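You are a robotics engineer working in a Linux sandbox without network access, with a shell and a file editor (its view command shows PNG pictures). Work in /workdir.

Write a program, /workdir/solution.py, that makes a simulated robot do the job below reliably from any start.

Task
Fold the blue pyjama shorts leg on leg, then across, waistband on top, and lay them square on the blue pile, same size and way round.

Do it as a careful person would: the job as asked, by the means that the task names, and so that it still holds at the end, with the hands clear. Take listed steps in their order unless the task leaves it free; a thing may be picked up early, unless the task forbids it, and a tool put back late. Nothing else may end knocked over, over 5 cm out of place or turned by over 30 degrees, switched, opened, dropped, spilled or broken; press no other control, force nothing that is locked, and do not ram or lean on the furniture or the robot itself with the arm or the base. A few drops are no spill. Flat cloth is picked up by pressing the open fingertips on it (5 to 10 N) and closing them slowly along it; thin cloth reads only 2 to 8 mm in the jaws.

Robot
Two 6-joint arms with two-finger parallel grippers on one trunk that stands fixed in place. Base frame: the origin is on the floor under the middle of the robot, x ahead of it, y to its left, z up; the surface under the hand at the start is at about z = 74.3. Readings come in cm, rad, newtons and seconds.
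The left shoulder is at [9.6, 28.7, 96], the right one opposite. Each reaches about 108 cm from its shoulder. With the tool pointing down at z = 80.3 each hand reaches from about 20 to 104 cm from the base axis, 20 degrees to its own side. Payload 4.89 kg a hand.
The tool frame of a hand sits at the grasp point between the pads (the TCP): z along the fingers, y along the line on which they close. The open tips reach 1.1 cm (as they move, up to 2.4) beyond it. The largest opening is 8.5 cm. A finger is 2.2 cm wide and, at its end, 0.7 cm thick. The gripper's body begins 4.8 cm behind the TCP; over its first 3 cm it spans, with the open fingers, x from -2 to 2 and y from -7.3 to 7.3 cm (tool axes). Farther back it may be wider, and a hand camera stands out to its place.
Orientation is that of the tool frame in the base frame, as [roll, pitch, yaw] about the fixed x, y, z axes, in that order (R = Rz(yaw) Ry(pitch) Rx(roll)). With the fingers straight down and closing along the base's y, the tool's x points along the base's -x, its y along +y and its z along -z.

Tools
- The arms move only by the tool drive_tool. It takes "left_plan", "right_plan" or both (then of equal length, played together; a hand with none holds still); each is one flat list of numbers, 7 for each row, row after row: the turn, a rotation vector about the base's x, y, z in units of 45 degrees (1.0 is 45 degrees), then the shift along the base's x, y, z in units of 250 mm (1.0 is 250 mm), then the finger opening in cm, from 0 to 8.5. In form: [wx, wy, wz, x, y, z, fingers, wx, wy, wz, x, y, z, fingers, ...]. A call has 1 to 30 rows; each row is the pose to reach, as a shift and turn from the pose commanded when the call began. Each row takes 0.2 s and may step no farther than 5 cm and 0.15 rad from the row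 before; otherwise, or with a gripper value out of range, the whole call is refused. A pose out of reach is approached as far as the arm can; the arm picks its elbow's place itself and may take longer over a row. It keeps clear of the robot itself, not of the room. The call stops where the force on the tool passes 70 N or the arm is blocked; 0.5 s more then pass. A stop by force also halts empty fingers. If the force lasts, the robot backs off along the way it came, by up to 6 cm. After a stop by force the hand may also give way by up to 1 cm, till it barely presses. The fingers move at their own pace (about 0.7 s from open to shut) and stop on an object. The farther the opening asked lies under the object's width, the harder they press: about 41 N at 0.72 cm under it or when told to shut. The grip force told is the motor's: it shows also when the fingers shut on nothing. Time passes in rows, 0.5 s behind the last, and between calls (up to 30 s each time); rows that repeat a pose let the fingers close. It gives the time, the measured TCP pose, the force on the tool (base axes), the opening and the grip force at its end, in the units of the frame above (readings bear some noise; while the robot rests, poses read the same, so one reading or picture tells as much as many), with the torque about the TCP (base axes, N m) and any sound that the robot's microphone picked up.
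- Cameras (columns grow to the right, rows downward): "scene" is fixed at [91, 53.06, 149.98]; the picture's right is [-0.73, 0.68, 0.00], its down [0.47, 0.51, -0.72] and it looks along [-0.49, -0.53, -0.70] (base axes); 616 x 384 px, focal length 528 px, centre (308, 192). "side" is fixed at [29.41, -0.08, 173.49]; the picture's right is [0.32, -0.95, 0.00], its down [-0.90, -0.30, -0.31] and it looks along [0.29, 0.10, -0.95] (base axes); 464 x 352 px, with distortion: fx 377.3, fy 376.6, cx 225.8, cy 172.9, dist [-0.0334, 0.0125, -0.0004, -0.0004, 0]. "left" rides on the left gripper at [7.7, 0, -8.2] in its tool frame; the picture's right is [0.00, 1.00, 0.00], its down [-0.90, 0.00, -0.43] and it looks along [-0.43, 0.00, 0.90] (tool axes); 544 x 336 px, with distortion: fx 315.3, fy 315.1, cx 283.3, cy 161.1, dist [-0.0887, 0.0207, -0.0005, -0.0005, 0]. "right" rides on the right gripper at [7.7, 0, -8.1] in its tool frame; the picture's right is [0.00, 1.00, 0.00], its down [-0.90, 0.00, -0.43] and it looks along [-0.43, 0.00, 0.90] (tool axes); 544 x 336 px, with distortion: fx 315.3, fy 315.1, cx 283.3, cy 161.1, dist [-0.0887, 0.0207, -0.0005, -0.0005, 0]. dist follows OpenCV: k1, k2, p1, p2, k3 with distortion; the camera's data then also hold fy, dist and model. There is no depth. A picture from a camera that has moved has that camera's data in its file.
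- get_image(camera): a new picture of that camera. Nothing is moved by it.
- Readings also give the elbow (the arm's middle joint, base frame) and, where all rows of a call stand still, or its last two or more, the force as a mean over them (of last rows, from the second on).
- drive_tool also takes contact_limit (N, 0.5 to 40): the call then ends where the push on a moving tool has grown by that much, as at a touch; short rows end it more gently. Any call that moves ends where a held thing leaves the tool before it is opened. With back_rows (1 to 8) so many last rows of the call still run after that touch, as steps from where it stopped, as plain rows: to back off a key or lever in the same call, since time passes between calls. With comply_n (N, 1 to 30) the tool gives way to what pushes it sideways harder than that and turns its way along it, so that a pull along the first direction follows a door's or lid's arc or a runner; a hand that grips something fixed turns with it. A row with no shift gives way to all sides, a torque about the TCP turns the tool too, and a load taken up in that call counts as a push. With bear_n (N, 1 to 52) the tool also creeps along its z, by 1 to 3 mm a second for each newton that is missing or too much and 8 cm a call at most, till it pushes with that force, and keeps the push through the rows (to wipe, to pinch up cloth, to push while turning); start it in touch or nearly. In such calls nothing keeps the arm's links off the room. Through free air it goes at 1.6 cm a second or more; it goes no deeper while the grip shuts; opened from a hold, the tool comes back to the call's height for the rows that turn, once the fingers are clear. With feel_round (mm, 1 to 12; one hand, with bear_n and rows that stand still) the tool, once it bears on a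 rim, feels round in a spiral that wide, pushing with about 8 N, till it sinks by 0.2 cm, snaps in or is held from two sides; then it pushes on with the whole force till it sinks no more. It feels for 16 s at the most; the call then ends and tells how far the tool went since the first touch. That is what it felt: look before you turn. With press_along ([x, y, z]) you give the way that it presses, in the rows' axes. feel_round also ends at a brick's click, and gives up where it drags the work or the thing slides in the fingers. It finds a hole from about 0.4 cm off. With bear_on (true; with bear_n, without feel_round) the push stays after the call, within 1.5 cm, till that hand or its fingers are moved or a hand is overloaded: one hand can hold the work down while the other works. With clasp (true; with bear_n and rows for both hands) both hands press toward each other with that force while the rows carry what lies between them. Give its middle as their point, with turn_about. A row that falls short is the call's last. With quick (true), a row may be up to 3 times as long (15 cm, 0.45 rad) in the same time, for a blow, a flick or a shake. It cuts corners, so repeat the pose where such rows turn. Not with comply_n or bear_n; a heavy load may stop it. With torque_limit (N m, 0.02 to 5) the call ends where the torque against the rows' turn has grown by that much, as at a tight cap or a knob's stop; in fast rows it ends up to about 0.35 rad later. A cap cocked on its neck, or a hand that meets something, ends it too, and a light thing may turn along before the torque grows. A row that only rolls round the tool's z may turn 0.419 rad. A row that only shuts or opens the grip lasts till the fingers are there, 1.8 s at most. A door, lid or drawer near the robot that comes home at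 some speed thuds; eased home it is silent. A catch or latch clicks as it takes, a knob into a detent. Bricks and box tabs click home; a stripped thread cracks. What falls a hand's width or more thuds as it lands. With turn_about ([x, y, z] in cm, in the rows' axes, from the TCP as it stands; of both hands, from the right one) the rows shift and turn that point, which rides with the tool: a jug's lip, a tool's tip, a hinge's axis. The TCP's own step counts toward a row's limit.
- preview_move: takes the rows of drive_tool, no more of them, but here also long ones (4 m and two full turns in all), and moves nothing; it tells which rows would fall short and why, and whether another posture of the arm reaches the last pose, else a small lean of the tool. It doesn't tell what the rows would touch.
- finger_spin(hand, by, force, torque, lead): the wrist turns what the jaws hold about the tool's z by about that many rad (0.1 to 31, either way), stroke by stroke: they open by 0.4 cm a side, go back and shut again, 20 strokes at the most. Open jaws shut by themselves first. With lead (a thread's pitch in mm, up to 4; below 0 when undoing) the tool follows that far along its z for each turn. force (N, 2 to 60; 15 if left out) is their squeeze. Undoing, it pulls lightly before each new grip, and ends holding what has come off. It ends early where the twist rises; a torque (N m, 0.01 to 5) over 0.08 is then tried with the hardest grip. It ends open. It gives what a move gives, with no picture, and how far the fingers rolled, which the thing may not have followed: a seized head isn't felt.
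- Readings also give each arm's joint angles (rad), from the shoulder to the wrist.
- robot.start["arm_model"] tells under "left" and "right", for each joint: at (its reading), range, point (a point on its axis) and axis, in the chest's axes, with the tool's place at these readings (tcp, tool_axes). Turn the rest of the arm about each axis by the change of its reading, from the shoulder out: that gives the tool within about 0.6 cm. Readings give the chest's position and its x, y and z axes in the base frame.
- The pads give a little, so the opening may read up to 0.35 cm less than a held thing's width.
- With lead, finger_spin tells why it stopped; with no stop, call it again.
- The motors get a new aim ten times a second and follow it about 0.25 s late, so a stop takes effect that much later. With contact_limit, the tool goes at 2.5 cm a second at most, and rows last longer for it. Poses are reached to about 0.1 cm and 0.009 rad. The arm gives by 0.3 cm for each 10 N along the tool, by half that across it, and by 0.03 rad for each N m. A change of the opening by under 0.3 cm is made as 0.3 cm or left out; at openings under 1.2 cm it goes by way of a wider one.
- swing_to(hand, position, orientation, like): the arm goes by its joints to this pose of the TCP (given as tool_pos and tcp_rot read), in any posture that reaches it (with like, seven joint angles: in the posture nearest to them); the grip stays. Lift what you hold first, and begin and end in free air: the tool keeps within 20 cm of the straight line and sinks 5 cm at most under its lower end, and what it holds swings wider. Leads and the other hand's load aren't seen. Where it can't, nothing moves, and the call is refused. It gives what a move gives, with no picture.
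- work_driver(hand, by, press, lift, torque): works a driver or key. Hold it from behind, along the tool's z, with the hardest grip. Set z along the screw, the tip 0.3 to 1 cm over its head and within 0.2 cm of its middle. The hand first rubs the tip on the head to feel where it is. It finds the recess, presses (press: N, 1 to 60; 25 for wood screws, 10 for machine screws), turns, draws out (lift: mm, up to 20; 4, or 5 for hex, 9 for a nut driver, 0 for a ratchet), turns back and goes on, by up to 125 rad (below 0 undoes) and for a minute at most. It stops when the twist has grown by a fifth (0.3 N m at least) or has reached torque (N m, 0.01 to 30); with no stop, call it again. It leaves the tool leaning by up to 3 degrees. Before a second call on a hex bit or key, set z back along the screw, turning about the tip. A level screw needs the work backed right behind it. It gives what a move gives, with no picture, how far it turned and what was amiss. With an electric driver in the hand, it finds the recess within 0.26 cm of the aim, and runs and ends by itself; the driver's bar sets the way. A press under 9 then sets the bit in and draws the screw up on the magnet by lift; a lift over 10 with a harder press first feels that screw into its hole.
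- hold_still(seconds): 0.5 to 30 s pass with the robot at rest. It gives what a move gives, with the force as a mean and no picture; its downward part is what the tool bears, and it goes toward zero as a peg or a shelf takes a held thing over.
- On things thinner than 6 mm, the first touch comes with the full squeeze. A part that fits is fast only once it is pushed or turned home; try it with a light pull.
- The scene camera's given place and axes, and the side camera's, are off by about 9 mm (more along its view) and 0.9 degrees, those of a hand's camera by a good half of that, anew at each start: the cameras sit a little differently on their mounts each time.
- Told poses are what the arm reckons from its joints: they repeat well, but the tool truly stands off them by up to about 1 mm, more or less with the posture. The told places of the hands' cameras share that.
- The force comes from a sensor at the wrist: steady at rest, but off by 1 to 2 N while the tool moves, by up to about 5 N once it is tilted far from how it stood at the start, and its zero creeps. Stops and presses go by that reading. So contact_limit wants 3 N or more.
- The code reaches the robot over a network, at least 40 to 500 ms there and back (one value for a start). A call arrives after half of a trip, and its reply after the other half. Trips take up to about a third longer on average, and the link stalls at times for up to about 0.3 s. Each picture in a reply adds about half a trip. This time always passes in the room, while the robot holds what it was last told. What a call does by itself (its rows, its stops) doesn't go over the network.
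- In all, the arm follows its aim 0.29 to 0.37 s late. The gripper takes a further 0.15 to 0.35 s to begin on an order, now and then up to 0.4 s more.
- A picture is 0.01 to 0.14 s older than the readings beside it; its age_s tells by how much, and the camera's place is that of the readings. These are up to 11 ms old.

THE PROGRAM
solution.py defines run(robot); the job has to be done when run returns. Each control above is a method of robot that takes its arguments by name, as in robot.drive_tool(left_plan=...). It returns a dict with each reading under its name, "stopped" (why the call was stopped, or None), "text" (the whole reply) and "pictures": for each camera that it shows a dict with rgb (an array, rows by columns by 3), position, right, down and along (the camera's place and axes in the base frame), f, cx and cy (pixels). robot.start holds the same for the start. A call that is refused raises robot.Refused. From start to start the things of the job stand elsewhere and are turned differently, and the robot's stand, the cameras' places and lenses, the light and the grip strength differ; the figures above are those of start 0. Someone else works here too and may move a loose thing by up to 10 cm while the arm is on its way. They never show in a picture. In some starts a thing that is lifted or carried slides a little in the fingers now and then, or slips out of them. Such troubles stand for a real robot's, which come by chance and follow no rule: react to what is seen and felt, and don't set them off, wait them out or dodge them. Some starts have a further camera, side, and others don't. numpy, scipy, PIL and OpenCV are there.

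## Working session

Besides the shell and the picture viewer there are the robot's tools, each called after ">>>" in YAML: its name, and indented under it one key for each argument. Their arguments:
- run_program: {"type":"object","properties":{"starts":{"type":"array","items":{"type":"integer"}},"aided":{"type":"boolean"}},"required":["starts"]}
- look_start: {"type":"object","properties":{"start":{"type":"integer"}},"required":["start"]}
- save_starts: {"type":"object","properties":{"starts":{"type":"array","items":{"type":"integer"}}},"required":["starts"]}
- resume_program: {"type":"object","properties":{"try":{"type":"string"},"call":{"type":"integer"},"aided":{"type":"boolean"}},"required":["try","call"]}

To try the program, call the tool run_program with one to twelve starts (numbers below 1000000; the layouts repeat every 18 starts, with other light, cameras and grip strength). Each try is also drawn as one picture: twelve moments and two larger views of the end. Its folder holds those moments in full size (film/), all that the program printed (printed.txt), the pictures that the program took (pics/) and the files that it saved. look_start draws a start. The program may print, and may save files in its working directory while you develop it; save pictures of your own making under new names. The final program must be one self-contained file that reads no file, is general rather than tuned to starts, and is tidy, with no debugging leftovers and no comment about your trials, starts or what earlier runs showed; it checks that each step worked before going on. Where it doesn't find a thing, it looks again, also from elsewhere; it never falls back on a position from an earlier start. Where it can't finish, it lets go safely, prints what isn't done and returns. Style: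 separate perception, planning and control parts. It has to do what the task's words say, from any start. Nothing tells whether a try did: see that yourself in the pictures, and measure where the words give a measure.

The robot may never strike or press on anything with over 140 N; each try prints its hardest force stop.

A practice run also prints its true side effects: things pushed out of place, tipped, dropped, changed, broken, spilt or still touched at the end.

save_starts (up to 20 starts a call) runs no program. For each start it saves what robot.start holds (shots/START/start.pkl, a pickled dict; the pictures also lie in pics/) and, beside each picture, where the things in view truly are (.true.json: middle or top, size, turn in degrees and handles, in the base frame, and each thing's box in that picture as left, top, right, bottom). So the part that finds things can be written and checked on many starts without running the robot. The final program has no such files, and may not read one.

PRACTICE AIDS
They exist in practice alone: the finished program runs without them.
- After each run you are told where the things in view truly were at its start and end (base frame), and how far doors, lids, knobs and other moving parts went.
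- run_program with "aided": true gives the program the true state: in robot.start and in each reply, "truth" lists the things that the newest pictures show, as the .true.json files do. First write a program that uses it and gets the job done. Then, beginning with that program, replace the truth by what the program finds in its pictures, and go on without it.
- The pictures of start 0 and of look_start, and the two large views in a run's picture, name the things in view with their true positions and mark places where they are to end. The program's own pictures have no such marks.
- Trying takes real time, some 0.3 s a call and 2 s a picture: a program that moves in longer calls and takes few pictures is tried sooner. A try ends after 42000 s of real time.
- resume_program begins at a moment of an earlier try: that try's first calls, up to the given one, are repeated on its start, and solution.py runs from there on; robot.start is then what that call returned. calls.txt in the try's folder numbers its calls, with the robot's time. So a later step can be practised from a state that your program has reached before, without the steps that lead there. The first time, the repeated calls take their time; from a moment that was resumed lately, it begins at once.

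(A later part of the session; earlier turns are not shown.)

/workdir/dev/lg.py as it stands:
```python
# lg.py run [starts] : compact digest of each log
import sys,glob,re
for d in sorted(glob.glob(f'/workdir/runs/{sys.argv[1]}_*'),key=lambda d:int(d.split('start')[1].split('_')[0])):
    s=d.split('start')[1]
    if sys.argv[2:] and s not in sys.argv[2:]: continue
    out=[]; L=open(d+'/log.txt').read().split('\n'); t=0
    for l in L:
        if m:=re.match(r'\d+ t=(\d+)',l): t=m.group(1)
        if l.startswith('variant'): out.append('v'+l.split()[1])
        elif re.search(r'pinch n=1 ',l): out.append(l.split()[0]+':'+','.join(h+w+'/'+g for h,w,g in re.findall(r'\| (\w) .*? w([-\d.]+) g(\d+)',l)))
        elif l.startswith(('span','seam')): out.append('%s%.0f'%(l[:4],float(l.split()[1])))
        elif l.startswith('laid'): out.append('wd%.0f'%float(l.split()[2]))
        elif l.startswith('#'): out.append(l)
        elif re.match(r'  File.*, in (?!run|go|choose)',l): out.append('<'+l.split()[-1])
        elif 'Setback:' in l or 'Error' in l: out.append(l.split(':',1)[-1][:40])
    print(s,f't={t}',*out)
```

```bash
cd /workdir/dev && cat src/3_planning.py src/4_control.py
```

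```text
# ======================================================================================
# Planning
# ======================================================================================

MIN_STRETCH, MAX_STRETCH = 17.0, 79.0
MAX_ROLL = 168.0
PLANT_HEIGHT = 53.0
SWING_ROWS = 5


def interpolate(start, moves, step):
    """Rows of poses for each hand that takes part, through a series of moves."""
    hands = [hand for hand in HANDS if any(hand in move for move in moves)]
    rows = {hand: [start[hand]] for hand in hands}
    for move in moves:
        legs = {hand: (rows[hand][-1], move.get(hand, rows[hand][-1])) for hand in hands}
        count = 1
        for a, b in legs.values():
            turn = np.linalg.norm((b - a)[YAW:GAP])
            travel = distance(tool_frame(a)[0], tool_frame(b)[0])
            count = max(count, int(np.ceil(max(travel / step, turn / 7.5))))
        for hand, (a, b) in legs.items():
            rows[hand].extend(np.linspace(a, b, count + 1)[1:])
    return {hand: np.array(poses[1:]) for hand, poses in rows.items()}


def eased(start, poses):
    """Rows averaged over about one swing of hanging cloth, so that they don't set it swinging."""
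    padded = np.vstack([[start] * (SWING_ROWS - 1), poses, [poses[-1]] * (SWING_ROWS - 1)])
    return np.lib.stride_tricks.sliding_window_view(padded, SWING_ROWS, axis=0).mean(-1)


def within_reach(hand, wanted, limit=MAX_STRETCH):
    """The pose, with the fingers leant from or to the shoulder as far as the reach demands."""
    leans = sorted(range(-50, 81, 2), key=abs)
    options = np.tile(wanted, (len(leans), 1))
    options[:, LEAN] += np.outer(leans, unit(wanted[XY] - ARM_BASE[hand][XY]))
    stretch = Posture(hand, options).stretch
    return options[np.abs(stretch - np.clip(stretch, MIN_STRETCH + 5, limit)).argmin()]


def at_ease(hand, wanted):
    """The pose with the wrist drawn a little toward its own shoulder."""
    return within_reach(hand, pose(wanted[XY], wanted[Z], wanted[YAW],
                                   15 * unit(wanted[XY] - ARM_BASE[hand][XY]), wanted[GAP]))


def viewpoint(xy, z, yaw, tilt, lean=(0, 0)):
    """The pose that has the camera at a place, looking `tilt` ahead of straight down."""
    aimed = pose(xy, z, yaw, (tilt - 25.6) * toward(yaw) + lean, OPEN)
    tcp, axes = tool_frame(aimed)
    aimed[TIP] += aimed[TIP] - (tcp + axes @ CAMERA)
    return aimed


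def drawn_in(hand, poses, limit=MAX_STRETCH):
    """The poses, moved together toward the shoulder until all are in reach."""
    poses = np.array(poses)
    while Posture(hand, poses).stretch.max() > limit:
        poses[..., XY] += unit(ARM_BASE[hand][XY] - np.atleast_2d(poses)[0, XY])
    return poses


def plan_overview(z):
    """Moves that show the cameras the table from its front edge to its far left corner."""
    return [{hand: viewpoint((46, 27 * SIDE[hand]), z + 63, yaw, tilt) for hand, yaw in zip(HANDS, yaws)}
            for yaws, tilt in (((38, 58), 64), ((0, 0), 38), ((0, 0), 5))]


def plan_calibration(targets, z):
    """Groups of moves; within a group each camera turns about its own eye, above its target."""
    groups = []
    for height, aims in ((38, ((-85, 25), (-85, 0), (85, 0), (85, 25))), (25, ((85, 0), (-85, 0)))):
        poses = {}
        for hand, xy in targets.items():
            out = arm_bearing(hand, xy)
            poses[hand] = drawn_in(hand, [viewpoint(xy, z + height, out + yaw, 10, lean * toward(out))
                                          for yaw, lean in aims])
        groups.append([dict(zip(poses, both)) for both in zip(*poses.values())])
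    return groups


@dataclass
class Table:
    """The room that there is to work in."""
    z: float
    front: Frame            # on the front edge, level with the left end of the pile
    depth: float
    plants: np.ndarray

    def margin(self, start, moves):
        """The least room (cm) left by a series of moves: to the reach, the other arm and the room."""
        rows = interpolate(start, [{**start, **moves[0]}, *moves[1:]], 6)
        left, right = arms = [Posture(hand, rows[hand]) for hand in HANDS]
        apart = distance(left.balls[:, :, None], right.balls[:, None]) - left.radii[:, None] - right.radii
        margins = [apart.min() - 3]
        for arm in arms:
            margins += [MAX_STRETCH + 2 - arm.stretch.max(), arm.stretch.min() - MIN_STRETCH,
                        (MAX_ROLL - np.abs(arm.roll).max()) / 5,
                        (arm.balls[..., Z] - arm.radii).min() - self.z - 0.5,
                        self.depth - 2 - (self.front.local(arm.balls[..., XY])[..., 0] + arm.radii).max()]
            if len(self.plants):
                beside = cKDTree(self.plants).query(arm.balls[..., XY])[0] - 2
                over = arm.balls[..., Z] - self.z - PLANT_HEIGHT
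                margins.append((np.hypot(beside.clip(0), over.clip(0)) - arm.radii).min())
        return min(margins)

    def choose(self, start, options):
        """The first series of moves that has room."""
        for moves in options:
            if self.margin(start, moves) >= 0:
                return moves
        raise Setback("the arms have no room for the next move")

    def at(self, hand, a, b, height, yaw, gap=0.0, lean=0.0):
        """A pose `a` beyond the front edge and `b` left of the pile, leant as the reach demands."""
        xy = self.front.world((a, b))
        return within_reach(hand, pose(xy, self.z + height, self.front.heading + yaw,
                                       lean * unit(xy - ARM_BASE[hand][XY]), gap))

    def above(self, hand, place, height):
        """A pose from which a hand's camera looks down on a place."""
        wanted = viewpoint(place.world((-0.25 * height, 0)), self.z + height, place.heading, 22)
        return within_reach(hand, drawn_in(hand, wanted, MAX_STRETCH + 6))


def plan_grasps(table, start, wanted, flips=(0, 180)):
    """A move to hover over the wanted pinches, and the pinches, as little leant and turned as may be."""
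    changes = sorted(product(flips, range(30, -41, -10), range(-75, 76, 15)),
                     key=lambda change: np.abs(change) @ (0.15, 1, 1.5))
    options = []
    for hand, p in wanted.items():
        yaws = [wrap(p[YAW] + flip + twist, arm_bearing(hand, p[XY])) for flip, _, twist in changes]
        poses = np.array([pose(p[XY], p[Z] + 0.02 * abs(lean), yaw, lean * toward(yaw), p[GAP])
                          for yaw, (_, lean, _) in zip(yaws, changes)])
        arm = Posture(hand, poses)
        usable = np.flatnonzero((arm.stretch < MAX_STRETCH + 1) & (np.abs(arm.roll) < MAX_ROLL - 10))
        options.append([(rank, poses[rank]) for rank in usable[:12]])
    choices = (dict(zip(wanted, (p for _, p in ranked)))
               for ranked in sorted(product(*options), key=lambda ranked: sum(r for r, _ in ranked)))
    return table.choose(start, ([{hand: within_reach(hand, shifted(p, up=12, gap=OPEN))
                                  for hand, p in grasps.items()}, grasps] for grasps in choices))


def plan_line(table, middle, span, height, yaw=35, lean=0):
    """Both hands level, on either side of a frame."""
    return {hand: within_reach(hand, pose(middle.world((0, SIDE[hand] * span / 2)), table.z + height,
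                                          middle.heading - SIDE[hand] * yaw, lean * middle.axes[0]))
            for hand in HANDS}


# Held by both hems, the shorts are drawn on to the table toward the robot. The hands back up
# as the insides of the legs touch down, so that these open out.
# Each entry: way drawn, height, slack between the hands.
OPEN_LAY = ((0, 52, 10), (1, 48, 10), (17, 40.5, 10), (25, 30, 9), (33, 21, 2.5), (34, 15.5, 2.5))


def plan_open_lay(table, start, taut=64):
    return [plan_line(table, start.moved(-way), taut - slack, height, 50, max(0, height - 24))
            for way, height, slack in OPEN_LAY + V["tail"]]


def plan_joining(table, start, joint, gap):
    """Moves that bring the inner corners of the hems, one in each hand, together at a frame."""
    def hand_at(hand, ahead, apart, height, turn):
        yaw = joint.heading + 180 * round((start[hand][YAW] - joint.heading) / 180) + SIDE[hand] * turn
        return within_reach(hand, pose(joint.world((ahead, SIDE[hand] * apart)), table.z + height, yaw,
                                       -SIDE[hand] * turn * joint.axes[1]))

    return [{hand: hand_at(hand, *stage) for hand in HANDS}
            for stage in ((8, 15, 11, 10), (1, 9, 8, 25), (0, gap / 2, 1.8, 35))]


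def place_open_lay(table, pile):
    """Where to begin laying the shorts open: clear of pile and plants, with the hems in easy reach."""
    pile_edge = cKDTree(pile.world(trace(FOLDED, 1)))
    best = max(3, 32 - table.front.world((0, 35))[0])
    places = sorted(product(range(0, 15), range(26, 42), range(-14, 7, 4)),
                    key=lambda p: p[0] + 0.2 * abs(p[1] - 34) + 0.25 * abs(p[2] + 2))
    for short, b, turn in places:
        hems = table.front.moved(best - short, b, turn)
        start = hems.moved(57)
        low = start.world([(-way, -28) for way in range(20, 50, 3)])
        far = max(distance(start.world((0, 27 * SIDE[hand])), ARM_BASE[hand][XY]) for hand in HANDS)
        if (pile_edge.query(low)[0].min() < 3 or far > 100
                or distance(hems.world((4, 0)), ARM_BASE["right"][XY]) > 97
                or (distance(table.plants[:, None], start.world([(0, 30), (-6, 30)])) < 2).any()):
            continue
        moves = plan_open_lay(table, start)
        if table.margin(moves[0], moves) >= 0:
            return start
    raise Setback("there is no room to lay the shorts open")


# ======================================================================================
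# Control
# ======================================================================================

GIVE = 0.03     # cm that the arm yields for each newton along the tool
EMPTY = 0.05    # shut jaws that read less hold nothing

# Ways for open fingers to leave the cloth, as steps of (outward, upward).
SLIDE_OFF = ((1.5, 0.3), (3, 1), (3.5, 4), (3, 9))
LIFT_OFF = ((2.5, 4), (8, 9))


class Arms:
    """Drives the hands through poses, and reads their senses."""

    def __init__(self, robot):
        self.robot = robot
        self.reading = robot.start
        self.gap = {hand: OPEN for hand in HANDS}
        self.mount = {hand: np.zeros(6) for hand in HANDS}
        self.holding = set()

    def _tool(self, hand):
        return (np.array(self.reading[f"{hand}_tool_pos"], float),
                Rotation.from_euler("xyz", self.reading[f"{hand}_tcp_rot"]).as_matrix())

    @property
    def poses(self):
        return {hand: pose_of_tool(hand, *self._tool(hand), self.gap[hand]) for hand in HANDS}

    @property
    def span(self):
        return distance(*(p[TIP] for p in self.poses.values()))

    def push(self, hand):
        return self.reading[f"{hand}_contact_force"][Z]

    def thickness(self, hand):
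        return self.reading[f"{hand}_opening"]

    def look(self, hand):
        picture = self.robot.get_image(camera=hand)["pictures"][hand]
        return View(picture, hand, self.poses, self.mount[hand])

    def _drive(self, rows, **options):
        plans = {}
        for hand, poses in rows.items():
            (tcp, axes), (tcps, all_axes) = self._tool(hand), tool_frame(poses)
            turns = Rotation.from_matrix(all_axes @ axes.T).as_rotvec(degrees=True)
            plans[f"{hand}_plan"] = np.c_[turns / 45, (tcps - tcp) / 25, poses[:, GAP]].ravel().tolist()
        try:
            self.reading = self.robot.drive_tool(**plans, **options)
        except self.robot.Refused as refusal:
            raise Setback(f"a move was refused: {refusal}") from refusal
        self.gap.update({hand: poses[-1, GAP] for hand, poses in rows.items()})

    def check_grips(self):
        for hand in sorted(self.holding):
            if self.thickness(hand) < EMPTY:
                raise Setback(f"there is no cloth in the {hand} hand")

    def move(self, *moves, step=4.5):
        """Pass through the moves (poses by hand), and make sure that the hands arrive."""
        rows = interpolate(self.poses, moves, step)
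        count = len(next(iter(rows.values())))
        wide_turn = any(np.ptp(poses[:, YAW:GAP], axis=0).sum() > 165 for poses in rows.values())
        carrying = count > 1 and self.holding & set(rows)
        for part in np.array_split(np.arange(count), np.ceil(count / (20 if wide_turn else 26))):
            self._drive({hand: eased(self.poses[hand], poses[part]) if carrying else poses[part]
                         for hand, poses in rows.items()})
            self.check_grips()
            for hand, poses in rows.items():
                miss = self.poses[hand] - poses[part[-1]]
                if np.linalg.norm(miss[TIP]) > 1.5:
                    raise Setback(f"the {hand} hand fell short ({self.reading['stopped']})")

    def feel(self, move, force=3.5):
        """Move slowly until something resists; tell whether it did."""
        self._drive({hand: poses[:30] for hand, poses in interpolate(self.poses, [move], 0.5).items()},
                    contact_limit=force)
        return bool(self.reading["stopped"])

    def press(self, targets, force, clearance):
        """Set the fingertips down near these poses and press with a force; returns the surfaces' heights."""
        self.move({hand: shifted(p, up=clearance + 3) for hand, p in targets.items()},
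                  {hand: shifted(p, up=clearance) for hand, p in targets.items()}, step=3.5)
        rest = {hand: self.push(hand) for hand in targets}
        if clearance < 2.5:
            self.move(targets, step=0.7)
        for attempt in range(10):
            pushes = {hand: self.push(hand) - rest[hand] for hand in targets}
            amiss = {hand: push - force for hand, push in pushes.items() if abs(push - force) > 0.3 * force}
            if not amiss:
                return {hand: self.poses[hand][Z] + GIVE * push for hand, push in pushes.items()}
            if clearance >= 2.5 and attempt % 3 == 0 and max(pushes.values()) < 1.5:
                self.feel({hand: shifted(p, up=-clearance) for hand, p in targets.items()})
            else:
                self.move({hand: shifted(self.poses[hand], up=1.2 * GIVE * excess)
                           for hand, excess in amiss.items()})
        raise Setback("the fingertips found nothing to press on")

    def pinch(self, grasps, force=6.5, clearance=2.0):
        """Press the open fingertips on the cloth and close them along it; returns the hands that missed."""
        self.press(grasps, force, clearance)
        pressed = {hand: self.poses[hand] for hand in grasps}
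        rows = {hand: np.array([shifted(p, gap=gap) for gap in np.linspace(p[GAP], 1.6, 6)])
                for hand, p in pressed.items()}
        for poses in rows.values():
            poses[-1, Z] += GIVE * (force - 3)
            poses[::2, YAW] += 0.8      # rows that only close the fingers would wait for them
        self._drive(rows)
        self.reading = self.robot.drive_tool(**{f"{hand}_plan": [0.0] * 7 for hand in grasps})
        self.gap.update(dict.fromkeys(grasps, 0.0))
        missed = [hand for hand in grasps if self.thickness(hand) < EMPTY]
        self.holding |= set(grasps) - set(missed)
        if missed:
            self.move({hand: shifted(self.poses[hand], up=4) for hand in missed})
        return missed

    def tighten(self, longest, slack):
        """Draw the hands apart until the cloth between them is taut, then ease it."""
        left, right = self.poses.values()
        way = unit(left[XY] - right[XY])

        def apart(by):
            return {hand: shifted(p, SIDE[hand] * way * by / 2) for hand, p in self.poses.items()}

        if longest > self.span + 0.5 and self.feel(apart(longest - self.span), force=3):
            self.move(apart(-slack))
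        self.check_grips()

    def release(self, ways, gap=4.0, path=SLIDE_OFF):
        """Open the fingers a little, and draw them off the cloth along these bearings."""
        self.holding -= set(ways)
        self.move({hand: shifted(self.poses[hand], gap=gap) for hand in ways})
        moves = [{hand: within_reach(hand, shifted(self.poses[hand], out * toward(way), up))
                  for hand, way in ways.items()} for out, up in path]
        self.move(*moves[:-1], {hand: at_ease(hand, p) for hand, p in moves[-1].items()})
```

```bash
cd /workdir/dev && cat src/5_task.py e8.py hook.py tail.py mk.py mkr.py
```

```text
# ======================================================================================
# The job
# ======================================================================================

ROUGH_TABLE_Z = 74.3
PILE_HEIGHT = 3.0


class Job:
    def __init__(self, robot):
        self.arms = Arms(robot)
        self.table = None
        self.pile = None

    # ---- looking

    def go(self, *moves, step=4.5):
        self.arms.move(*self.table.choose(self.arms.poses, [moves]), step=step)

    def travel(self, move):
        """Make a move with free hands: together, or else one after the other."""
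        options = [[move]] + [[{hand: move[hand]}, move] for hand in move]
        self.arms.move(*self.table.choose(self.arms.poses, options))

    def survey(self):
        """Find the table, the pile and the shorts, and calibrate the hand cameras."""
        arms, z, views = self.arms, ROUGH_TABLE_Z, []
        for move in plan_overview(z):
            arms.move(move)
            views += [arms.look(hand) for hand in HANDS]
        patches = find_patches(views[2:], z + 2, (70, 0), (55, 85))[:2]
        if len(patches) < 2:
            raise Setback("the shorts and the pile are not both in view")
        pile, heap = sorted(patches, key=lambda patch: fit_outline(FOLDED, patch)[1])
        front, depth = find_table_edges(views[2:], z, (pile.middle + heap.middle) / 2)
        front.origin = front.world((0, front.local(pile.edge)[:, 1].max()))
        self.table = table = Table(z, front, depth, find_plants(views, z, front, depth))
        self.near = front.moved(np.clip(37 - front.origin[0], 3, 12), 34)
        while distance(self.near.world((2, 18)), ARM_BASE["right"][XY]) > 96 and front.local(self.near.origin)[1] > 22.5:
            self.near = self.near.moved(0, -1)

        bare = 14, front.local(heap.edge)[:, 1].max() + 16
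        self.go({"left": table.at("left", *bare, 9, -45, 5)})
        table.z = arms.press({"left": table.at("left", *bare, 0, -45, 5)}, 5, clearance=3)["left"]
        self.go({"left": table.at("left", *bare, 20, -60, OPEN)})

        groups = {hand: [] for hand in HANDS}
        for moves in plan_calibration({"left": heap.middle, "right": pile.middle}, table.z):
            views = []
            for move in moves:
                self.go(move)
                views += [arms.look(hand) for hand in HANDS]
            for hand in HANDS:
                groups[hand].append([view for view in views if view.hand == hand])
        for hand in HANDS:
            arms.mount[hand] = estimate_mount(groups[hand], table.z + PILE_HEIGHT)
        pile = find_patches(groups["right"][0], table.z + PILE_HEIGHT, pile.middle, (25, 25))[0]
        self.pile = fit_outline(FOLDED, pile)[0]
        return self.shorts_in(groups["left"][0], heap.middle, 25)

    def shorts_in(self, views, middle, radius):
        centre = FOLDED.mean(0)
        pile = self.pile.world(FOLDED + 2.5 * unit(FOLDED - centre))
        patches = find_patches(views, self.table.z + 0.5, middle, (radius, radius), without=pile)
        if not patches:
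            raise Setback("the shorts are not in view")
        return patches[0]

    def see(self, hand, place, height, whole=True):
        """The shorts, as one hand sees them from above a place, and from beside it if parts are hidden."""
        table, views = self.table, []
        for shift in ((0, 0), (14, 0), (-6, 12), (-6, -12)):
            move = {hand: table.above(hand, place.moved(*shift), height)}
            if hand == "left" and "right" not in self.arms.holding:
                move["right"] = table.at("right", 20, -16, 25, 0, OPEN)
            self.travel(move)
            views.append(self.arms.look(hand))
            shorts = self.shorts_in(views, place.origin, 60)
            if shorts.whole or not whole:
                break
        return shorts

    # ---- handling

    def take(self, corners):
        """Pinch corners that lie on the table, after a second look from close by."""
        def plan():
            return plan_grasps(self.table, self.arms.poses,
                               {hand: pose(corner.inset(inset), self.table.z + 0.15, corner.inward, gap=5)
                                for hand, corner in corners.items()})

        for inset in (2.2, 3.0, 4.0):
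            self.arms.move(plan()[0])
            corners = {hand: self.shorts_in([self.arms.look(hand)], corner.tip, 20)
                       .corner(corner.inward + 180, corner.tip) for hand, corner in corners.items()}
            log("take", corners)
            corners = {hand: corners[hand] for hand in self.arms.pinch(plan()[1])}
            if not corners:
                return
        raise Setback("a corner would not be pinched")

    def let_go(self):
        """Put down whatever is held in the middle of the free room."""
        table, arms, middle = self.table, self.arms, self.near.moved(18)
        arms.holding.clear()
        span = np.clip(arms.span - 3, 26, 40)
        arms.move({hand: within_reach(hand, shifted(p, up=max(0, table.z + 22 - p[Z])))
                   for hand, p in arms.poses.items()})
        self.go(plan_line(table, middle, span, 45), plan_line(table, middle.moved(10), span, 10))
        arms.release({hand: middle.heading + 90 * SIDE[hand] for hand in HANDS}, gap=OPEN)
        return self.see("left", middle, 58)

    def drop(self, hand):
        """Let go of what a hand holds, close above the table."""
        here = self.arms.poses[hand]
        self.go({hand: within_reach(hand, pose(here[XY], self.table.z + 7, here[YAW]))})
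        self.arms.release({hand: here[YAW] + 180})

    def take_heap(self, heap):
        """Pinch the top of the heap with the left hand."""
        table, arms = self.table, self.arms
        for offset in ((4, 6), (3, 4), (0, 0)):
            spot = heap.middle + offset @ table.front.axes
            hover, grasp = plan_grasps(table, arms.poses, {"left": pose(spot, table.z, table.front.heading, gap=4)})
            arms.move(hover, {"left": shifted(hover["left"], up=-2, gap=4)})
            if not arms.pinch(grasp, clearance=4.5, force=4):
                return
        raise Setback("the heap would not be pinched")

    def take_lowest(self):
        """Hang the shorts from the left hand, and take the end that trails with the right."""
        table = self.table
        a, b = table.front.local(self.near.world((12, -8)))
        self.go({"left": table.at("left", a, b - 10, 58, 0), "right": table.at("right", a, -24, 25, 0, OPEN)})
        self.go({"left": table.at("left", a, b - 6, 42, 0)}, {"left": table.at("left", a, b + 36, 17, -30)}, step=3.5)
        shorts = self.see("right", table.front.moved(a, b), 38, whole=False)
        self.take({"right": shorts.corner(table.front.heading - 90)})

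    def hold_wide(self):
        """Change from corner to corner until the hands hold two that lie far apart."""
        table, arms, near, older = self.table, self.arms, self.near, "left"
        for _ in range(5):
            self.go(plan_line(table, near, min(arms.span - 1, 54), 48))
            arms.tighten(68, 1)
            span = arms.span
            log("span", span)
            if span > 57:
                return span + 0.5
            self.go(plan_line(table, near, min(span, 55), 48),
                    plan_line(table, near.moved(27), min(span, 55), 20), step=4)
            self.drop(older)
            self.take({older: self.see(older, near.moved(10), 44, whole=False).corner(near.heading + 180)})
            older = OTHER[older]
        raise Setback("the shorts would not spread")

    def lay_open(self):
        """Lay the shorts flat, waistband away from the robot; returns its frame and the inner hem corners."""
        table, arms = self.table, self.arms
        start = place_open_lay(table, self.pile)
        for attempt in range(2):
            moves = plan_open_lay(table, start, self.hold_wide())
            self.go(plan_line(table, start.moved(-22), 54, 53, 50, 15), moves[0])
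            arms.move(*moves[1:5], step=3.5)
            arms.move(*moves[5:], step=2.5)
            arms.release({hand: start.heading + 110 * SIDE[hand] for hand in HANDS})
            shorts = self.see("left", start.moved(-29), 62)
            ends = {hand: shorts.corner(start.heading + 100 * SIDE[hand], moves[-1][hand][XY]) for hand in HANDS}
            waist = find_waistband(shorts, start.heading)
            log("# open", round(shorts.area), waist and start.local(waist.origin))
            if waist:
                legs = find_inner_hems(shorts, waist)
                log("#", legs and [waist.local(f.tip).round().tolist() for f in legs.values()])
                if legs:
                    return waist, legs
            else:
                apex = shorts.corner(start.heading)
                ends[min(HANDS, key=lambda hand: distance(ends[hand].tip, apex.tip))] = apex
            self.take(ends)
        raise Setback("the shorts would not lie open")

    def join_legs(self, waist, hems):
        """Lay the inner corners of the hems side by side on the centre line."""
        table, arms = self.table, self.arms
        self.take(hems)
        joint = waist.moved(max(-47, 1.5 - table.front.local(waist.origin)[0]))
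        arms.move(*table.choose(arms.poses, (plan_joining(table, arms.poses, joint, gap) for gap in (6, 7, 8))), step=3)
        arms.release({hand: joint.heading + 90 * SIDE[hand] for hand in HANDS}, gap=3, path=LIFT_OFF)
        shorts = self.see("left", joint.moved(10), 62)
        waist = find_waistband(shorts, waist.heading)
        left, right = find_joined_hems(shorts, joint).values()
        log("# joined", round(shorts.area), left, right)
        if not waist:
            raise Setback("the legs would not lie side by side")
        hem = joint.world((max(left[0], right[0]), (left[1] + right[1]) / 2))
        return Frame(waist.origin, bearing(waist.origin - hem)), distance(waist.origin, hem)

    def halve(self, waist, length):
        """Lift the shorts by their centre line, so that leg hangs against leg, and lay them over."""
        table, arms = self.table, self.arms
        inset, gap, force = V["waist"]
        spots = {"left": np.array([-inset, 0]), "right": np.array([3 - length, 0])}
        hover, grasps = plan_grasps(table, arms.poses, {
            hand: pose(waist.world(spot), table.z + 0.2, waist.heading, gap=gap if hand == "left" else OPEN) for hand, spot in spots.items()})
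        arms.move(hover)
        arms.look("right")
        if arms.pinch(grasps, force=force):
            raise Setback("the centre line was missed")
        arms.look("left"), arms.look("right")
        line = waist.moved(*(spots["left"] + spots["right"]) / 2)

        def hands(at, heights, span, leans):
            half = np.sqrt(span ** 2 - (heights[0] - heights[1]) ** 2) / 2
            return {hand: within_reach(hand, pose(
                at.world((SIDE[hand] * half, 0)), table.z + height,
                at.heading + 180 * round((grasps[hand][YAW] - line.heading) / 180),
                lean * at.axes[1])) for hand, height, lean in zip(HANDS, heights, leans)}

        def path(span, end, lean):
            high, low = (0, lean), (-30, lean / 2 - 30)
            return [hands(line.moved(0, -4), (20, 22), min(span, arms.span - 1), high),
                    hands(end.moved(0, -20, 12), (27, 29), span, high),
                    hands(end.moved(0, -V["drag"], 28), (23, 28), span, high),
                    hands(end.moved(0, -4), (3, 3), span, low), hands(end, (1.2, 1.2), span, low),
                    hands(end.moved(0, 3.5), (5, 5), span, low)]

        span = 41 - inset
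        hem = line.moved(-arms.span / 2)
        hem = hem.moved(max(0, 7 - table.front.local(hem.origin)[0]))
        for turn, aside, lean in product((0, 10, 20), (2, 4, -2, -6), (0, 20, 40, 60)):
            end = hem.moved(0, -aside, turn).moved(span / 2)
            if table.margin(arms.poses, path(span, end, lean)) >= 0:
                break
        log("# ahead", (turn, aside, lean))
        self.go(*path(span, end, lean)[:3], step=3.5)
        arms.tighten(47 - inset, 1)
        log("span", arms.span)
        arms.move(*path(arms.span, end, lean)[3:-1], step=3.5)
        arms.release(dict.fromkeys(HANDS, end.heading + 90), gap=3)
        line = end
        shorts = self.see("left", end.moved(-10, -8), 54)
        top, bottom = (shorts.corner(line.heading + turn).tip for turn in (45, 135))
        frame = min((Frame(top, bearing(top - bottom) - skew) for skew in np.arange(3, 9.1, 0.5)),
                    key=lambda frame: abs(np.ptp(frame.local(shorts.edge)[:, 1]) - 31))
        log("# halved", round(shorts.area), round(bearing(top - bottom) - frame.heading, 1), frame.local(shorts.points).min(0), frame.local(shorts.points).max(0))
        return shorts, frame

    def fold_on_pile(self, shorts, frame, line=26.5, end=24.0):
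        """Lift the halved shorts by the line of the cross fold, and draw them on to the pile."""
        table, arms, pile = self.table, self.arms, self.pile
        local = frame.local(shorts.points)
        frame = frame.moved(local[np.abs(local[:, 1] + 8) < 1, 0].max())
        local = frame.local(shorts.points)
        across = local[np.abs(local[:, 0] + line) < 1.5, 1]
        held = {"left": across.max() - 2.2, "right": across.min() + V["cross"][0]}
        hover, grasps = plan_grasps(table, arms.poses, {
            hand: pose(frame.world((-line, side)), table.z + 0.4, frame.heading - 90 * SIDE[hand], gap=V["cross"][1])
            for hand, side in held.items()})
        log("cross", held, grasps)
        arms.move(hover)
        if arms.pinch(grasps, force=V["cross"][2]):
            raise Setback("the line of the cross fold was missed")
        arms.look("left"), arms.look("right")
        source = frame.moved(-line)

        def hands(at, height, lean=0, splay=10):
            return {hand: within_reach(hand, pose(
                at.world((0, side)), table.z + PILE_HEIGHT + height,
                grasps[hand][YAW] + wrap(at.heading - frame.heading),
                np.array([lean, -SIDE[hand] * splay]) @ at.axes), 80.5) for hand, side in held.items()}

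        def path(ahead, first, lean):
            carry = [hands(source.blend(pile.moved(ahead), u), 27, 40 * u) for u in np.linspace(first, 1, 5)]
            return carry + [hands(pile.moved(ahead), 22.5, 40), hands(pile.moved(ahead - 4), 19.5, 40),
                            hands(pile.moved(ahead / 2 - 11), 16.5, 40), hands(pile.moved(1.5 - end), 3.5, lean, 5),
                            hands(pile.moved(-end), 1.6, lean, 5)]

        most = max(ahead for ahead in range(-20, 5) if distance(pile.world((ahead, -3)), ARM_BASE["left"][XY]) < 108)
        moves = table.choose(arms.poses, (path(*option) for option in product(range(most, -14, -2), (0, 0.3), (35, 15, -5))))
        arms.move(*moves[:5], step=3.5)
        log("# ahead", pile.local(arms.poses["left"][XY]))
        V["hook"](self, hands, moves)
        arms.release(dict.fromkeys(HANDS, pile.heading + 180), gap=2.5)
V = {}
def go(spy):
    j = spy.job = Job(spy); arms = j.arms
    k = int(np.argmin(abs(np.array(SIG) - spy.start["pictures"]["scene"]["position"][0])))
    V.update(k=k, drag=38, waist=[(5, 8.5, 12), (3.5, 8.5, 12)][k // 2 % 2], tail=[((28, 9, 2.5), (27, 4.5, 3)), ((28, 9, 2.5), (26, 5.5, 2.5), (32, 4.5, 4)), ((31, 9, 2.5), (31, 4.5, 3))][k % 3], cross=(1.5, 8.5, 14))
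    log("variant", k, V); V["hook"] = hook
    def tag(t): spy.tag = t
    old = arms.tighten
    def tighten(*a): old(*a); spy.tag == "halve" and spy.get_image("scene")
    arms.tighten = tighten
    tag("survey"); heap = j.survey(); log(j.table.z, j.table.front, j.table.depth, len(j.table.plants), j.table.plants.mean(0), j.pile)
    tag("lowest"); j.take_heap(heap); j.take_lowest()
    tag("open"); r = j.lay_open()
    tag("join"); r = j.join_legs(*r)
    tag("halve"); r = j.halve(*r)
    tag("cross"); j.fold_on_pile(*r)
    tag("end"); c = j.pile.moved(-13.5, -15); spy.get_image("scene")
    for at, h in ((c, 45), (c.moved(0, -15, 90), 30)):
        j.travel({"left": j.table.at("left", 15, 35, 25, 0, OPEN), "right": j.table.above("right", at, h)}); arms.look("right")
def hook(j, hands, moves):
    a, pile, t = j.arms, j.pile, j.table
    def report(name):
        if not hasattr(a.robot, "where"): return
        a.robot.tag = "lay" + name; T = {}
        for cam in ("scene", "right"):
            for q in a.robot.get_image(camera=cam).get("truth") or []: T["S" if "neck" in q else round(q["centre"][2] - t.z) > 1] = q
        S = T["S"]; log("#", name, pile.local(np.array(S["own_corners"] + [S["neck"]])[:, :2])[:, 0].round(1), True in T and (pile.local(np.array(T[True]["centre"][:2])) + (13.4, 15.4)).round(1))
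    def slow(): a.move(*moves[4:], step=3); report("Q")
    def fling(turn, run, name):
        far = hands(pile.moved(turn), 27, 20)
        rows = [{h: shifted(p, x * pile.axes[0], z - 27) for h, p in far.items()} for x, z in ((-run, 29), (-run / 2, 29), (0, 29), (0, 23), (-1, 12))]
        if t.margin(a.poses, [far] + rows + moves[-2:]) < -0.5: log("# nofling", name); return False
        a.move({h: shifted(p, up=-11, by=-3 * pile.axes[0]) for h, p in far.items()}, rows[2], step=3); a.move(rows[0], step=2); a.move(*[rows[0]] * 6)
        a._drive({h: np.array([r[h] for r in rows[1:]]) for h in HANDS}, quick=True); a.check_grips()
        a.move(*moves[-2:], step=3); report(name); return True
    most = pile.local(a.poses["left"][XY])[0]
    slow()
    if most < 0:
        did = fling(most - 4, 14, "F14") and fling(most - 4, 20, "F20")
def hook(j, hands, moves):
    a, pile, t = j.arms, j.pile, j.table
    def report(name):
        if not hasattr(a.robot, "where"): return
        a.robot.tag = "lay" + name; T = {}
        for cam in ("scene", "right"):
            for q in a.robot.get_image(camera=cam).get("truth") or []: T["S" if "neck" in q else round(q["centre"][2] - t.z) > 1] = q
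        S = T["S"]; log("#", name, pile.local(np.array(S["own_corners"] + [S["neck"]])[:, :2])[:, 0].round(1), True in T and (pile.local(np.array(T[True]["centre"][:2])) + (13.4, 15.4)).round(1))
    def slow(): a.move(*moves[4:], step=3); report("Q")
    def fling(turn, run, name):
        far = hands(pile.moved(turn), 27, 20)
        rows = [{h: shifted(p, x * pile.axes[0], z - 27) for h, p in far.items()} for x, z in ((-run, 29), (-run / 2, 29), (0, 29), (0, 23), (-1, 12))]
        if t.margin(a.poses, [far] + rows + moves[-2:]) < -0.5: log("# nofling", name); return False
        a.move({h: shifted(p, up=-11, by=-3 * pile.axes[0]) for h, p in far.items()}, rows[2], step=3); a.move(rows[0], step=2); a.move(*[rows[0]] * 6)
        a._drive({h: np.array([r[h] for r in rows[1:]]) for h in HANDS}, quick=True); a.check_grips()
        a.move(*moves[-2:], step=3); report(name); return True
    most = pile.local(a.poses["left"][XY])[0]
    slow()
    if most < 0:
        did = fling(most - 4, 14, "F14") and fling(most - 4, 20, "F20")


# ---- dev wrapper
import pickle, time, traceback, inspect, builtins
def log(*a):
    with open("log.txt", "a") as f: builtins.print(*a, file=f)
np.set_printoptions(precision=2, suppress=True, linewidth=200)
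class Spy:
    def __init__(s, robot): s.r = robot; s.start = robot.start; s.Refused = robot.Refused; s.n = 0; s.t0 = time.time(); s.truth = None; s.job = None; s.tag = ""; s.note(robot.start)
    def where(s): return "/".join(f.function for f in inspect.stack(0)[::-1] if f.filename == inspect.stack(0)[0].filename and f.function not in ("run", "where", "_drive", "drive_tool", "get_image", "look", "go", "<module>"))
    def note(s, r):
        for t in r.get("truth") or []:
            if "lies_open" in t: s.truth = t
    def drive_tool(s, **kw):
        r = s.r.drive_tool(**kw); s.n += 1
        n = len(kw.get("left_plan", kw.get("right_plan"))) // 7
        log(f"{s.n} t={r['t']:.0f} {s.tag}:{s.where()} n={n}", *(f"| {h[0]} {np.array(r[h+'_tool_pos'])} F{np.array(r[h+'_contact_force'])} w{r[h+'_opening']} g{r[h+'_gripper_force']}" for h in HANDS if h + "_plan" in kw), "STOP " + r["stopped"][:70] if r["stopped"] else "")
        with open("text.txt", "a") as f: f.write(f"--- {s.n}\n{r['text']}\n")
        return r
    def get_image(s, camera):
        r = s.r.get_image(camera=camera); s.n += 1; s.note(r); j = s.job
        d = dict(r, where=s.where(), poses=j.arms.poses, mount=j.arms.mount.get(camera))
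        pickle.dump(d, open(f"r{s.n:03d}_{camera}_{s.tag or s.where().split('/')[-1]}.pkl", "wb")); return r
    def __getattr__(s, k): s.n += 1; return getattr(s.r, k)
def run(robot):
    spy = Spy(robot)
    try: go(spy)
    except Exception as e: log(traceback.format_exc()); builtins.print(repr(e)[:200])
    log("real", time.time() - spy.t0)
# mk.py exp.py starts... -> solution.py
import sys,glob,pickle
sig=[float(pickle.load(open(f'/workdir/shots/{s}/start.pkl','rb'))['pictures']['scene']['position'][0]) for s in sys.argv[2:]]
src=''.join(open(f).read() for f in sorted(glob.glob('/workdir/dev/src/[1-5]*.py')))
open('/workdir/solution.py','w').write(src+open('/workdir/dev/tail.py').read()+f'SIG={sig}\n'+open('/workdir/dev/'+sys.argv[1]).read())
# mkr.py run exp.py -> solution.py that restores the survey of that run's starts (for resume_program)
import sys,glob,pickle,re,numpy as np
S={}
for d in glob.glob(f'/workdir/runs/{sys.argv[1]}_*'):
    l=[l for l in open(d+'/log.txt') if re.match(r'\d\d\.\d+ Frame',l)]
    if not l: continue
    n=[float(x) for x in re.findall(r'-?\d+\.?\d*',l[0].replace('float64',''))]
    R={h:pickle.load(open(sorted(glob.glob(d+f'/r*_{h}_*.pkl'))[-1],'rb')) for h in ('left','right')}
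    S[float(pickle.load(open('/workdir/shots/%s/start.pkl'%d.split('start')[1],'rb'))['pictures']['scene']['position'][0])]=(int(d.split('start')[1]),n,{h:R[h]['mount'].tolist() for h in R})
src=''.join(open(f).read() for f in sorted(glob.glob('/workdir/dev/src/[1-5]*.py')))
open('/workdir/solution.py','w').write(src+open('/workdir/dev/tail.py').read()+f'STATE={S}\n'+'''
def restore(spy):
    j = spy.job = Job(spy); a = j.arms
    if "left_tool_pos" not in a.reading: a.reading = spy.r.hold_still(seconds=0.5)
    cx = spy.r.get_image(camera="scene")["pictures"]["scene"]["position"][0]; spy.n += 1
    s, n, m = STATE[min(STATE, key=lambda c: abs(c - cx))]
    j.table = Table(n[0], Frame(np.array(n[1:3]), n[3]), n[4], np.array([n[6:8] + 8 * toward(q) for q in range(0, 360, 20)])); j.pile = Frame(np.array(n[8:10]), n[10])
    for h in HANDS:
        a.mount[h] = np.array(m[h]); w = a.thickness(h); a.gap[h] = 0.0 if w < 1.3 else min(w, OPEN)
        if EMPTY < w < 1.3: a.holding.add(h)
    return j, s
'''+open('/workdir/dev/'+sys.argv[2]).read())
```

```bash
cd /workdir/dev && python lg.py 030 | cut -c1-900
```

```text
0 t=175 v0 43:l0.55/5 55:r0.23/40 span40 73:l0.69/6 span63 # open 1397 [-7.31  1.19] # [[-33.0, 15.0], [-33.0, -16.0]] 92:l0.37/40,r0.37/41 # joined 2037 [-1.47  1.97] [-1.31 -1.57] <halve <plan_grasps  the arms have no room for the next move
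1 t=105 v10 42:l0.68/25 54:r0.19/90 <lay_open <hold_wide <move <check_grips  there is no cloth in the left hand
2 t=230 v1 43:l0.53/17 55:r0.24/72 span43 71:l0.19/72 span64 # open 1465 [-8.24  1.05] # [[-35.0, 13.0], [-34.0, -16.0]] 90:l0.24/72,r0.48/8 # joined 2047 [-1.91  2.28] [-1.1  -2.49] 105:l0.43/72,r0.0/0 <halve  the centre line was missed
4 t=246 v2 43:l0.36/94 55:r0.21/94 span41 71:l0.21/94 span62 # open 1415 [-9.85  1.29] # [[-35.0, 13.0], [-32.0, -16.0]] 90:l0.29/95,r0.36/10 # joined 1652 [-2.8   2.46] [-1.59 -2.43] 103:l0.57/67,r0.47/95 # ahead (0, 4, 60) span38 # halved 1156 7.0 [-45.59 -30.55] [4.  0.4] 122:l0.68/72,r0.6/21 # ahead [ 3.67 -3.74] # Q [-6.4 -9.2 -1.4 -0.3 -0.6] [ 22.5 -33.1]
6 t=136 v3 46:l0.17/84 59:r0.52/10 span42 76:l0.52/12 span64 <lay_open  the arms have no room for the next move
7 t=282 v4 42:l0.37/67 54:r0.22/67 span40 71:l0.33/23 span56 88:r0.3/67 span48 105:l0.33/67 span50 122:r0.37/7 span55 138:l0.41/67 <lay_open <hold_wide  the shorts would not spread
12 t=137 v5 42:l0.16/85 54:r0.55/10 span43 71:l0.32/30 span64 <lay_open  the arms have no room for the next move
13 t=244 v6 41:l0.35/53 54:r0.31/22 span44 71:l0.31/7 span59 # open 1630 [-2.35  1.08] # [[-38.0, 14.0], [-36.0, -19.0]] 90:l0.39/14,r0.35/53 # joined 1823 [-2.84  1.67] [-1.59 -2.63] 105:l0.7/10,r0.35/53 # ahead (0, 2, 20) span38 # halved 1199 4.5 [-46.93 -29.55] [2.4  1.36] 124:l0.62/43,r0.66/34 # ahead [ 3.94 -2.58] # Q [ -6.2 -11.   -0.8  -0.2  -1.2] [-0.  -0.1]
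14 t=245 v7 44:l0.19/33 57:r0.68/17 span43 74:l0.43/20 span63 # open 1336 [-8.42  1.06] # [[-30.0, 16.0], [-31.0, -15.0]] 93:l0.43/35,r0.56/4 # joined 1973 [-1.73  2.29] [-1.76 -2.75] 108:l0.65/21,r0.4/34 # ahead (0, 2, 20) span39 # halved 1197 3.0 [-47.36 -29.83] [2.49 1.22] 126:l0.71/26,r0.59/24 # ahead [ 3.98 -2.39] # Q [ -7.  -13.1  -0.5  -0.8  -0.7] [-0. -0.]
15 t=155 v11 42:l0.2/49 54:r0.36/55 span43 70:l0.36/56 span62 # open 1358 [-8.38  1.03] # [[-32.0, 16.0], [-31.0, -17.0]] 88:l0.36/55,r0.52/40 # joined 1523 [-2.03  2.9 ] [-1.39 -1.3 ] <join_legs  the legs would not lie side by side
16 t=300 v8 44:l0.4/74 56:r0.32/13 span42 73:l0.32/73 span62 # open 1397 [-8.79  1.17] # [[-34.0, 14.0], [-29.0, -19.0]] 92:l0.4/23,r0.52/73 # joined 1394 [-1.81  2.18] [-1.61 -1.35] 106:l0.68/15,r0.36/27 # ahead (0, 4, 60) span35 # halved 1056 7.0 [-44.68 -30.78] [4.34 0.18] 124:l0.64/44,r0.48/20 # ahead [ 3.96 -6.75] # Q [-9.3 -5.1 -3.6  2.  -1.3] [-0.1 -0.1]
17 t=278 v9 43:l0.16/75 55:r0.36/10 span43 72:l0.36/75 span63 # open 1419 [-8.46  1.47] # [[-32.0, 17.0], [-34.0, -15.0]] 91:l0.56/7,r0.28/75 # joined 1918 [-2.6   2.84] [-2.25 -2.75] 104:l0.48/21,r0.44/75 # ahead (0, 2, 40) span37 # halved 1168 4.5 [-47.11 -30.16] [2.03 0.78] 122:l0.6/45,r0.6/10 # ahead [-8.14 -3.4 ] # Q [-11.4 -18.7  -3.6  -6.2  -5.9] [ 0.  -0.1] # F14 [-11.1 -16.1  -2.4  -4.1  -5. ] [ 0.  -0.1] # F20 [-11.3 -15.3  -7.   -8.3  -9.8] [ 0.  -0.1]
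```

```bash
cd /workdir/dev && cat raw.py ort.py lib2.py; python ort.py 030 0,2,4,13,14,15,16,17 'left_open,left_join' 4 0.22 '(42,50)' && ls ../runs/030_start0 | head -60
```

```text
# raw.py run starts regex cols scale
from lib2 import *
import re
run,starts,pat,cols,sc=sys.argv[1],sys.argv[2].split(','),sys.argv[3],int(sys.argv[4]),float(sys.argv[5]); ims=[]
if starts==['all']: starts=sorted((d.split('start')[1] for d in glob.glob(f'/workdir/runs/{run}_*')),key=lambda x:int(x.split('_')[0]))
for s in starts:
    for f in files(run,s,'*'):
        if not re.search(pat,os.path.basename(f)): continue
        r=pickle.load(open(f,'rb')); h,p=list(r['pictures'].items())[0]; o=p['rgb'].astype(float)
        o=np.ascontiguousarray(np.clip(o*245/np.percentile(o,97).clip(150),0,255).astype(np.uint8)[:,:,::-1])
        if h in HANDS:
            v=load(f)
            for t in r.get('truth') or []:
                if 'own_corners' in t:
                    for i,c in enumerate(t['own_corners']+[t['neck']]): cv2.circle(o,tuple(int(x) for x in v.project(np.array(c))),5,[(0,0,255),(255,0,255),(0,255,0),(255,255,0),(0,255,255)][i],2)
            o=o[::-1,::-1]
        ims.append(label(cv2.resize(o,(int(544*sc),int(336*sc)),interpolation=cv2.INTER_AREA),s+' '+os.path.basename(f)[1:-4]))
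sheet(ims,cols)
# ort.py run starts regex cols cell [radius] : merged top view round the shorts' true middle
from lib2 import *
import re
run,starts,pat,cols,cell=sys.argv[1],sys.argv[2].split(','),sys.argv[3].split(','),int(sys.argv[4]),float(sys.argv[5]); R=np.array(eval(sys.argv[6])) if sys.argv[6:] else np.array((24,33)); ims=[]
if starts==['all']: starts=sorted((d.split('start')[1] for d in glob.glob(f'/workdir/runs/{run}_*')),key=lambda x:int(x.split('_')[0]))
for s,p in product(starts,pat):
    vs=[load(f) for f in files(run,s,'*') if re.search(p,os.path.basename(f)) and 'scene' not in f]
    T=[t for v in vs for t in v.r.get('truth') or [] if 'own_corners' in t]
    if not T: continue
    t=T[-1]; c=np.array(t['centre']); z=min(q[2] for q in t['own_corners']+[t['neck']])+.5
    P=grid(c[:2]-R,c[:2]+R-1e-6,cell); acc=0; W=1e-9
    for v in vs:
        w=(v.sample(v.clear,P,z)>.99)/(0.1+(distance(P,v.eye[:2])/(v.eye[2]-z))**2)**8; im=v.sample(v.rgb,P,z); im=im/np.median(v.rgb[v.cloth>0],0)*(.35,.45,.7); acc=acc+w[...,None]*im; W=W+w
    o=np.ascontiguousarray(np.clip(acc/W[...,None]*255,0,255).astype(np.uint8)[::-1,::-1,::-1])
    for i,q in enumerate(t['own_corners']+[t['neck']]): cv2.circle(o,tuple(int(x) for x in ((c[:2]+R-q[:2])/cell)[::-1]),4,[(0,0,255),(255,0,255),(0,255,0),(255,255,0),(0,255,255)][i],2)
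    cv2.line(o,(5,25),(5+int(10/cell),25),(0,0,0),2); ims.append(label(o,s+' '+p))
sheet(ims,cols)
import sys,glob,pickle,time,os; sys.path.insert(0,'/workdir/dev')
exec(''.join(open(f).read() for f in sorted(glob.glob('/workdir/dev/src/[1-5]*.py'))))
np.set_printoptions(precision=2,suppress=True,linewidth=200)
def load(f,mount=None):
    r=pickle.load(open(f,'rb')); h,p=list(r['pictures'].items())[0]
    v=View(p,h,r['poses'],r['mount'] if mount is None else mount); v.r=r; v.hand=h; return v
def files(run,s,pat): return sorted(glob.glob(f'/workdir/runs/{run}_start{s}/r*_{pat}.pkl'))
def top(v,places,z,mask=False):
    im=v.rgb*(0.5+0.5*v.clear[...,None]) if mask else v.rgb
    return np.ascontiguousarray(np.clip(v.sample(im,places,z)*255,0,255).astype(np.uint8)[::-1,::-1,::-1])
def sheet(ims,cols,f='/workdir/dev/m.jpg'):
    ims=list(ims)
    while len(ims)%cols: ims.append(ims[0]*0)
    cv2.imwrite(f,np.vstack([np.hstack(ims[i:i+cols]) for i in range(0,len(ims),cols)]),[1,92])
def label(im,t): cv2.putText(im,str(t),(4,14),0,0.5,(0,0,220),1); return im
import re,builtins
def job(run,s):
    l=[l for l in open(f'/workdir/runs/{run}_start{s}/log.txt') if re.match(r'\d\d\.\d+ Frame',l)]
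    n=[float(x) for x in re.findall(r'-?\d+\.?\d*',l[0].replace('float64',''))]; j=Job.__new__(Job)
    j.table=Table(n[0],Frame(np.array(n[1:3]),n[3]),n[4],np.zeros((0,2))); j.pile=Frame(np.array(n[8:10]),n[10]); return j
calls.txt
film
film.png
log.txt
pics
printed.txt
r002_left_survey.pkl
r003_right_survey.pkl
r005_left_survey.pkl
r006_right_survey.pkl
r008_left_survey.pkl
r009_right_survey.pkl
r018_left_survey.pkl
r019_right_survey.pkl
r021_left_survey.pkl
r022_right_survey.pkl
r025_left_survey.pkl
r026_right_survey.pkl
r028_left_survey.pkl
r029_right_survey.pkl
r031_left_survey.pkl
r032_right_survey.pkl
r035_left_survey.pkl
r036_right_survey.pkl
r047_right_lowest.pkl
r049_right_lowest.pkl
r064_left_open.pkl
r066_left_open.pkl
r083_left_open.pkl
r085_left_join.pkl
r086_right_join.pkl
r097_left_join.pkl
r099_left_join.pkl
solution.py
text.txt
```

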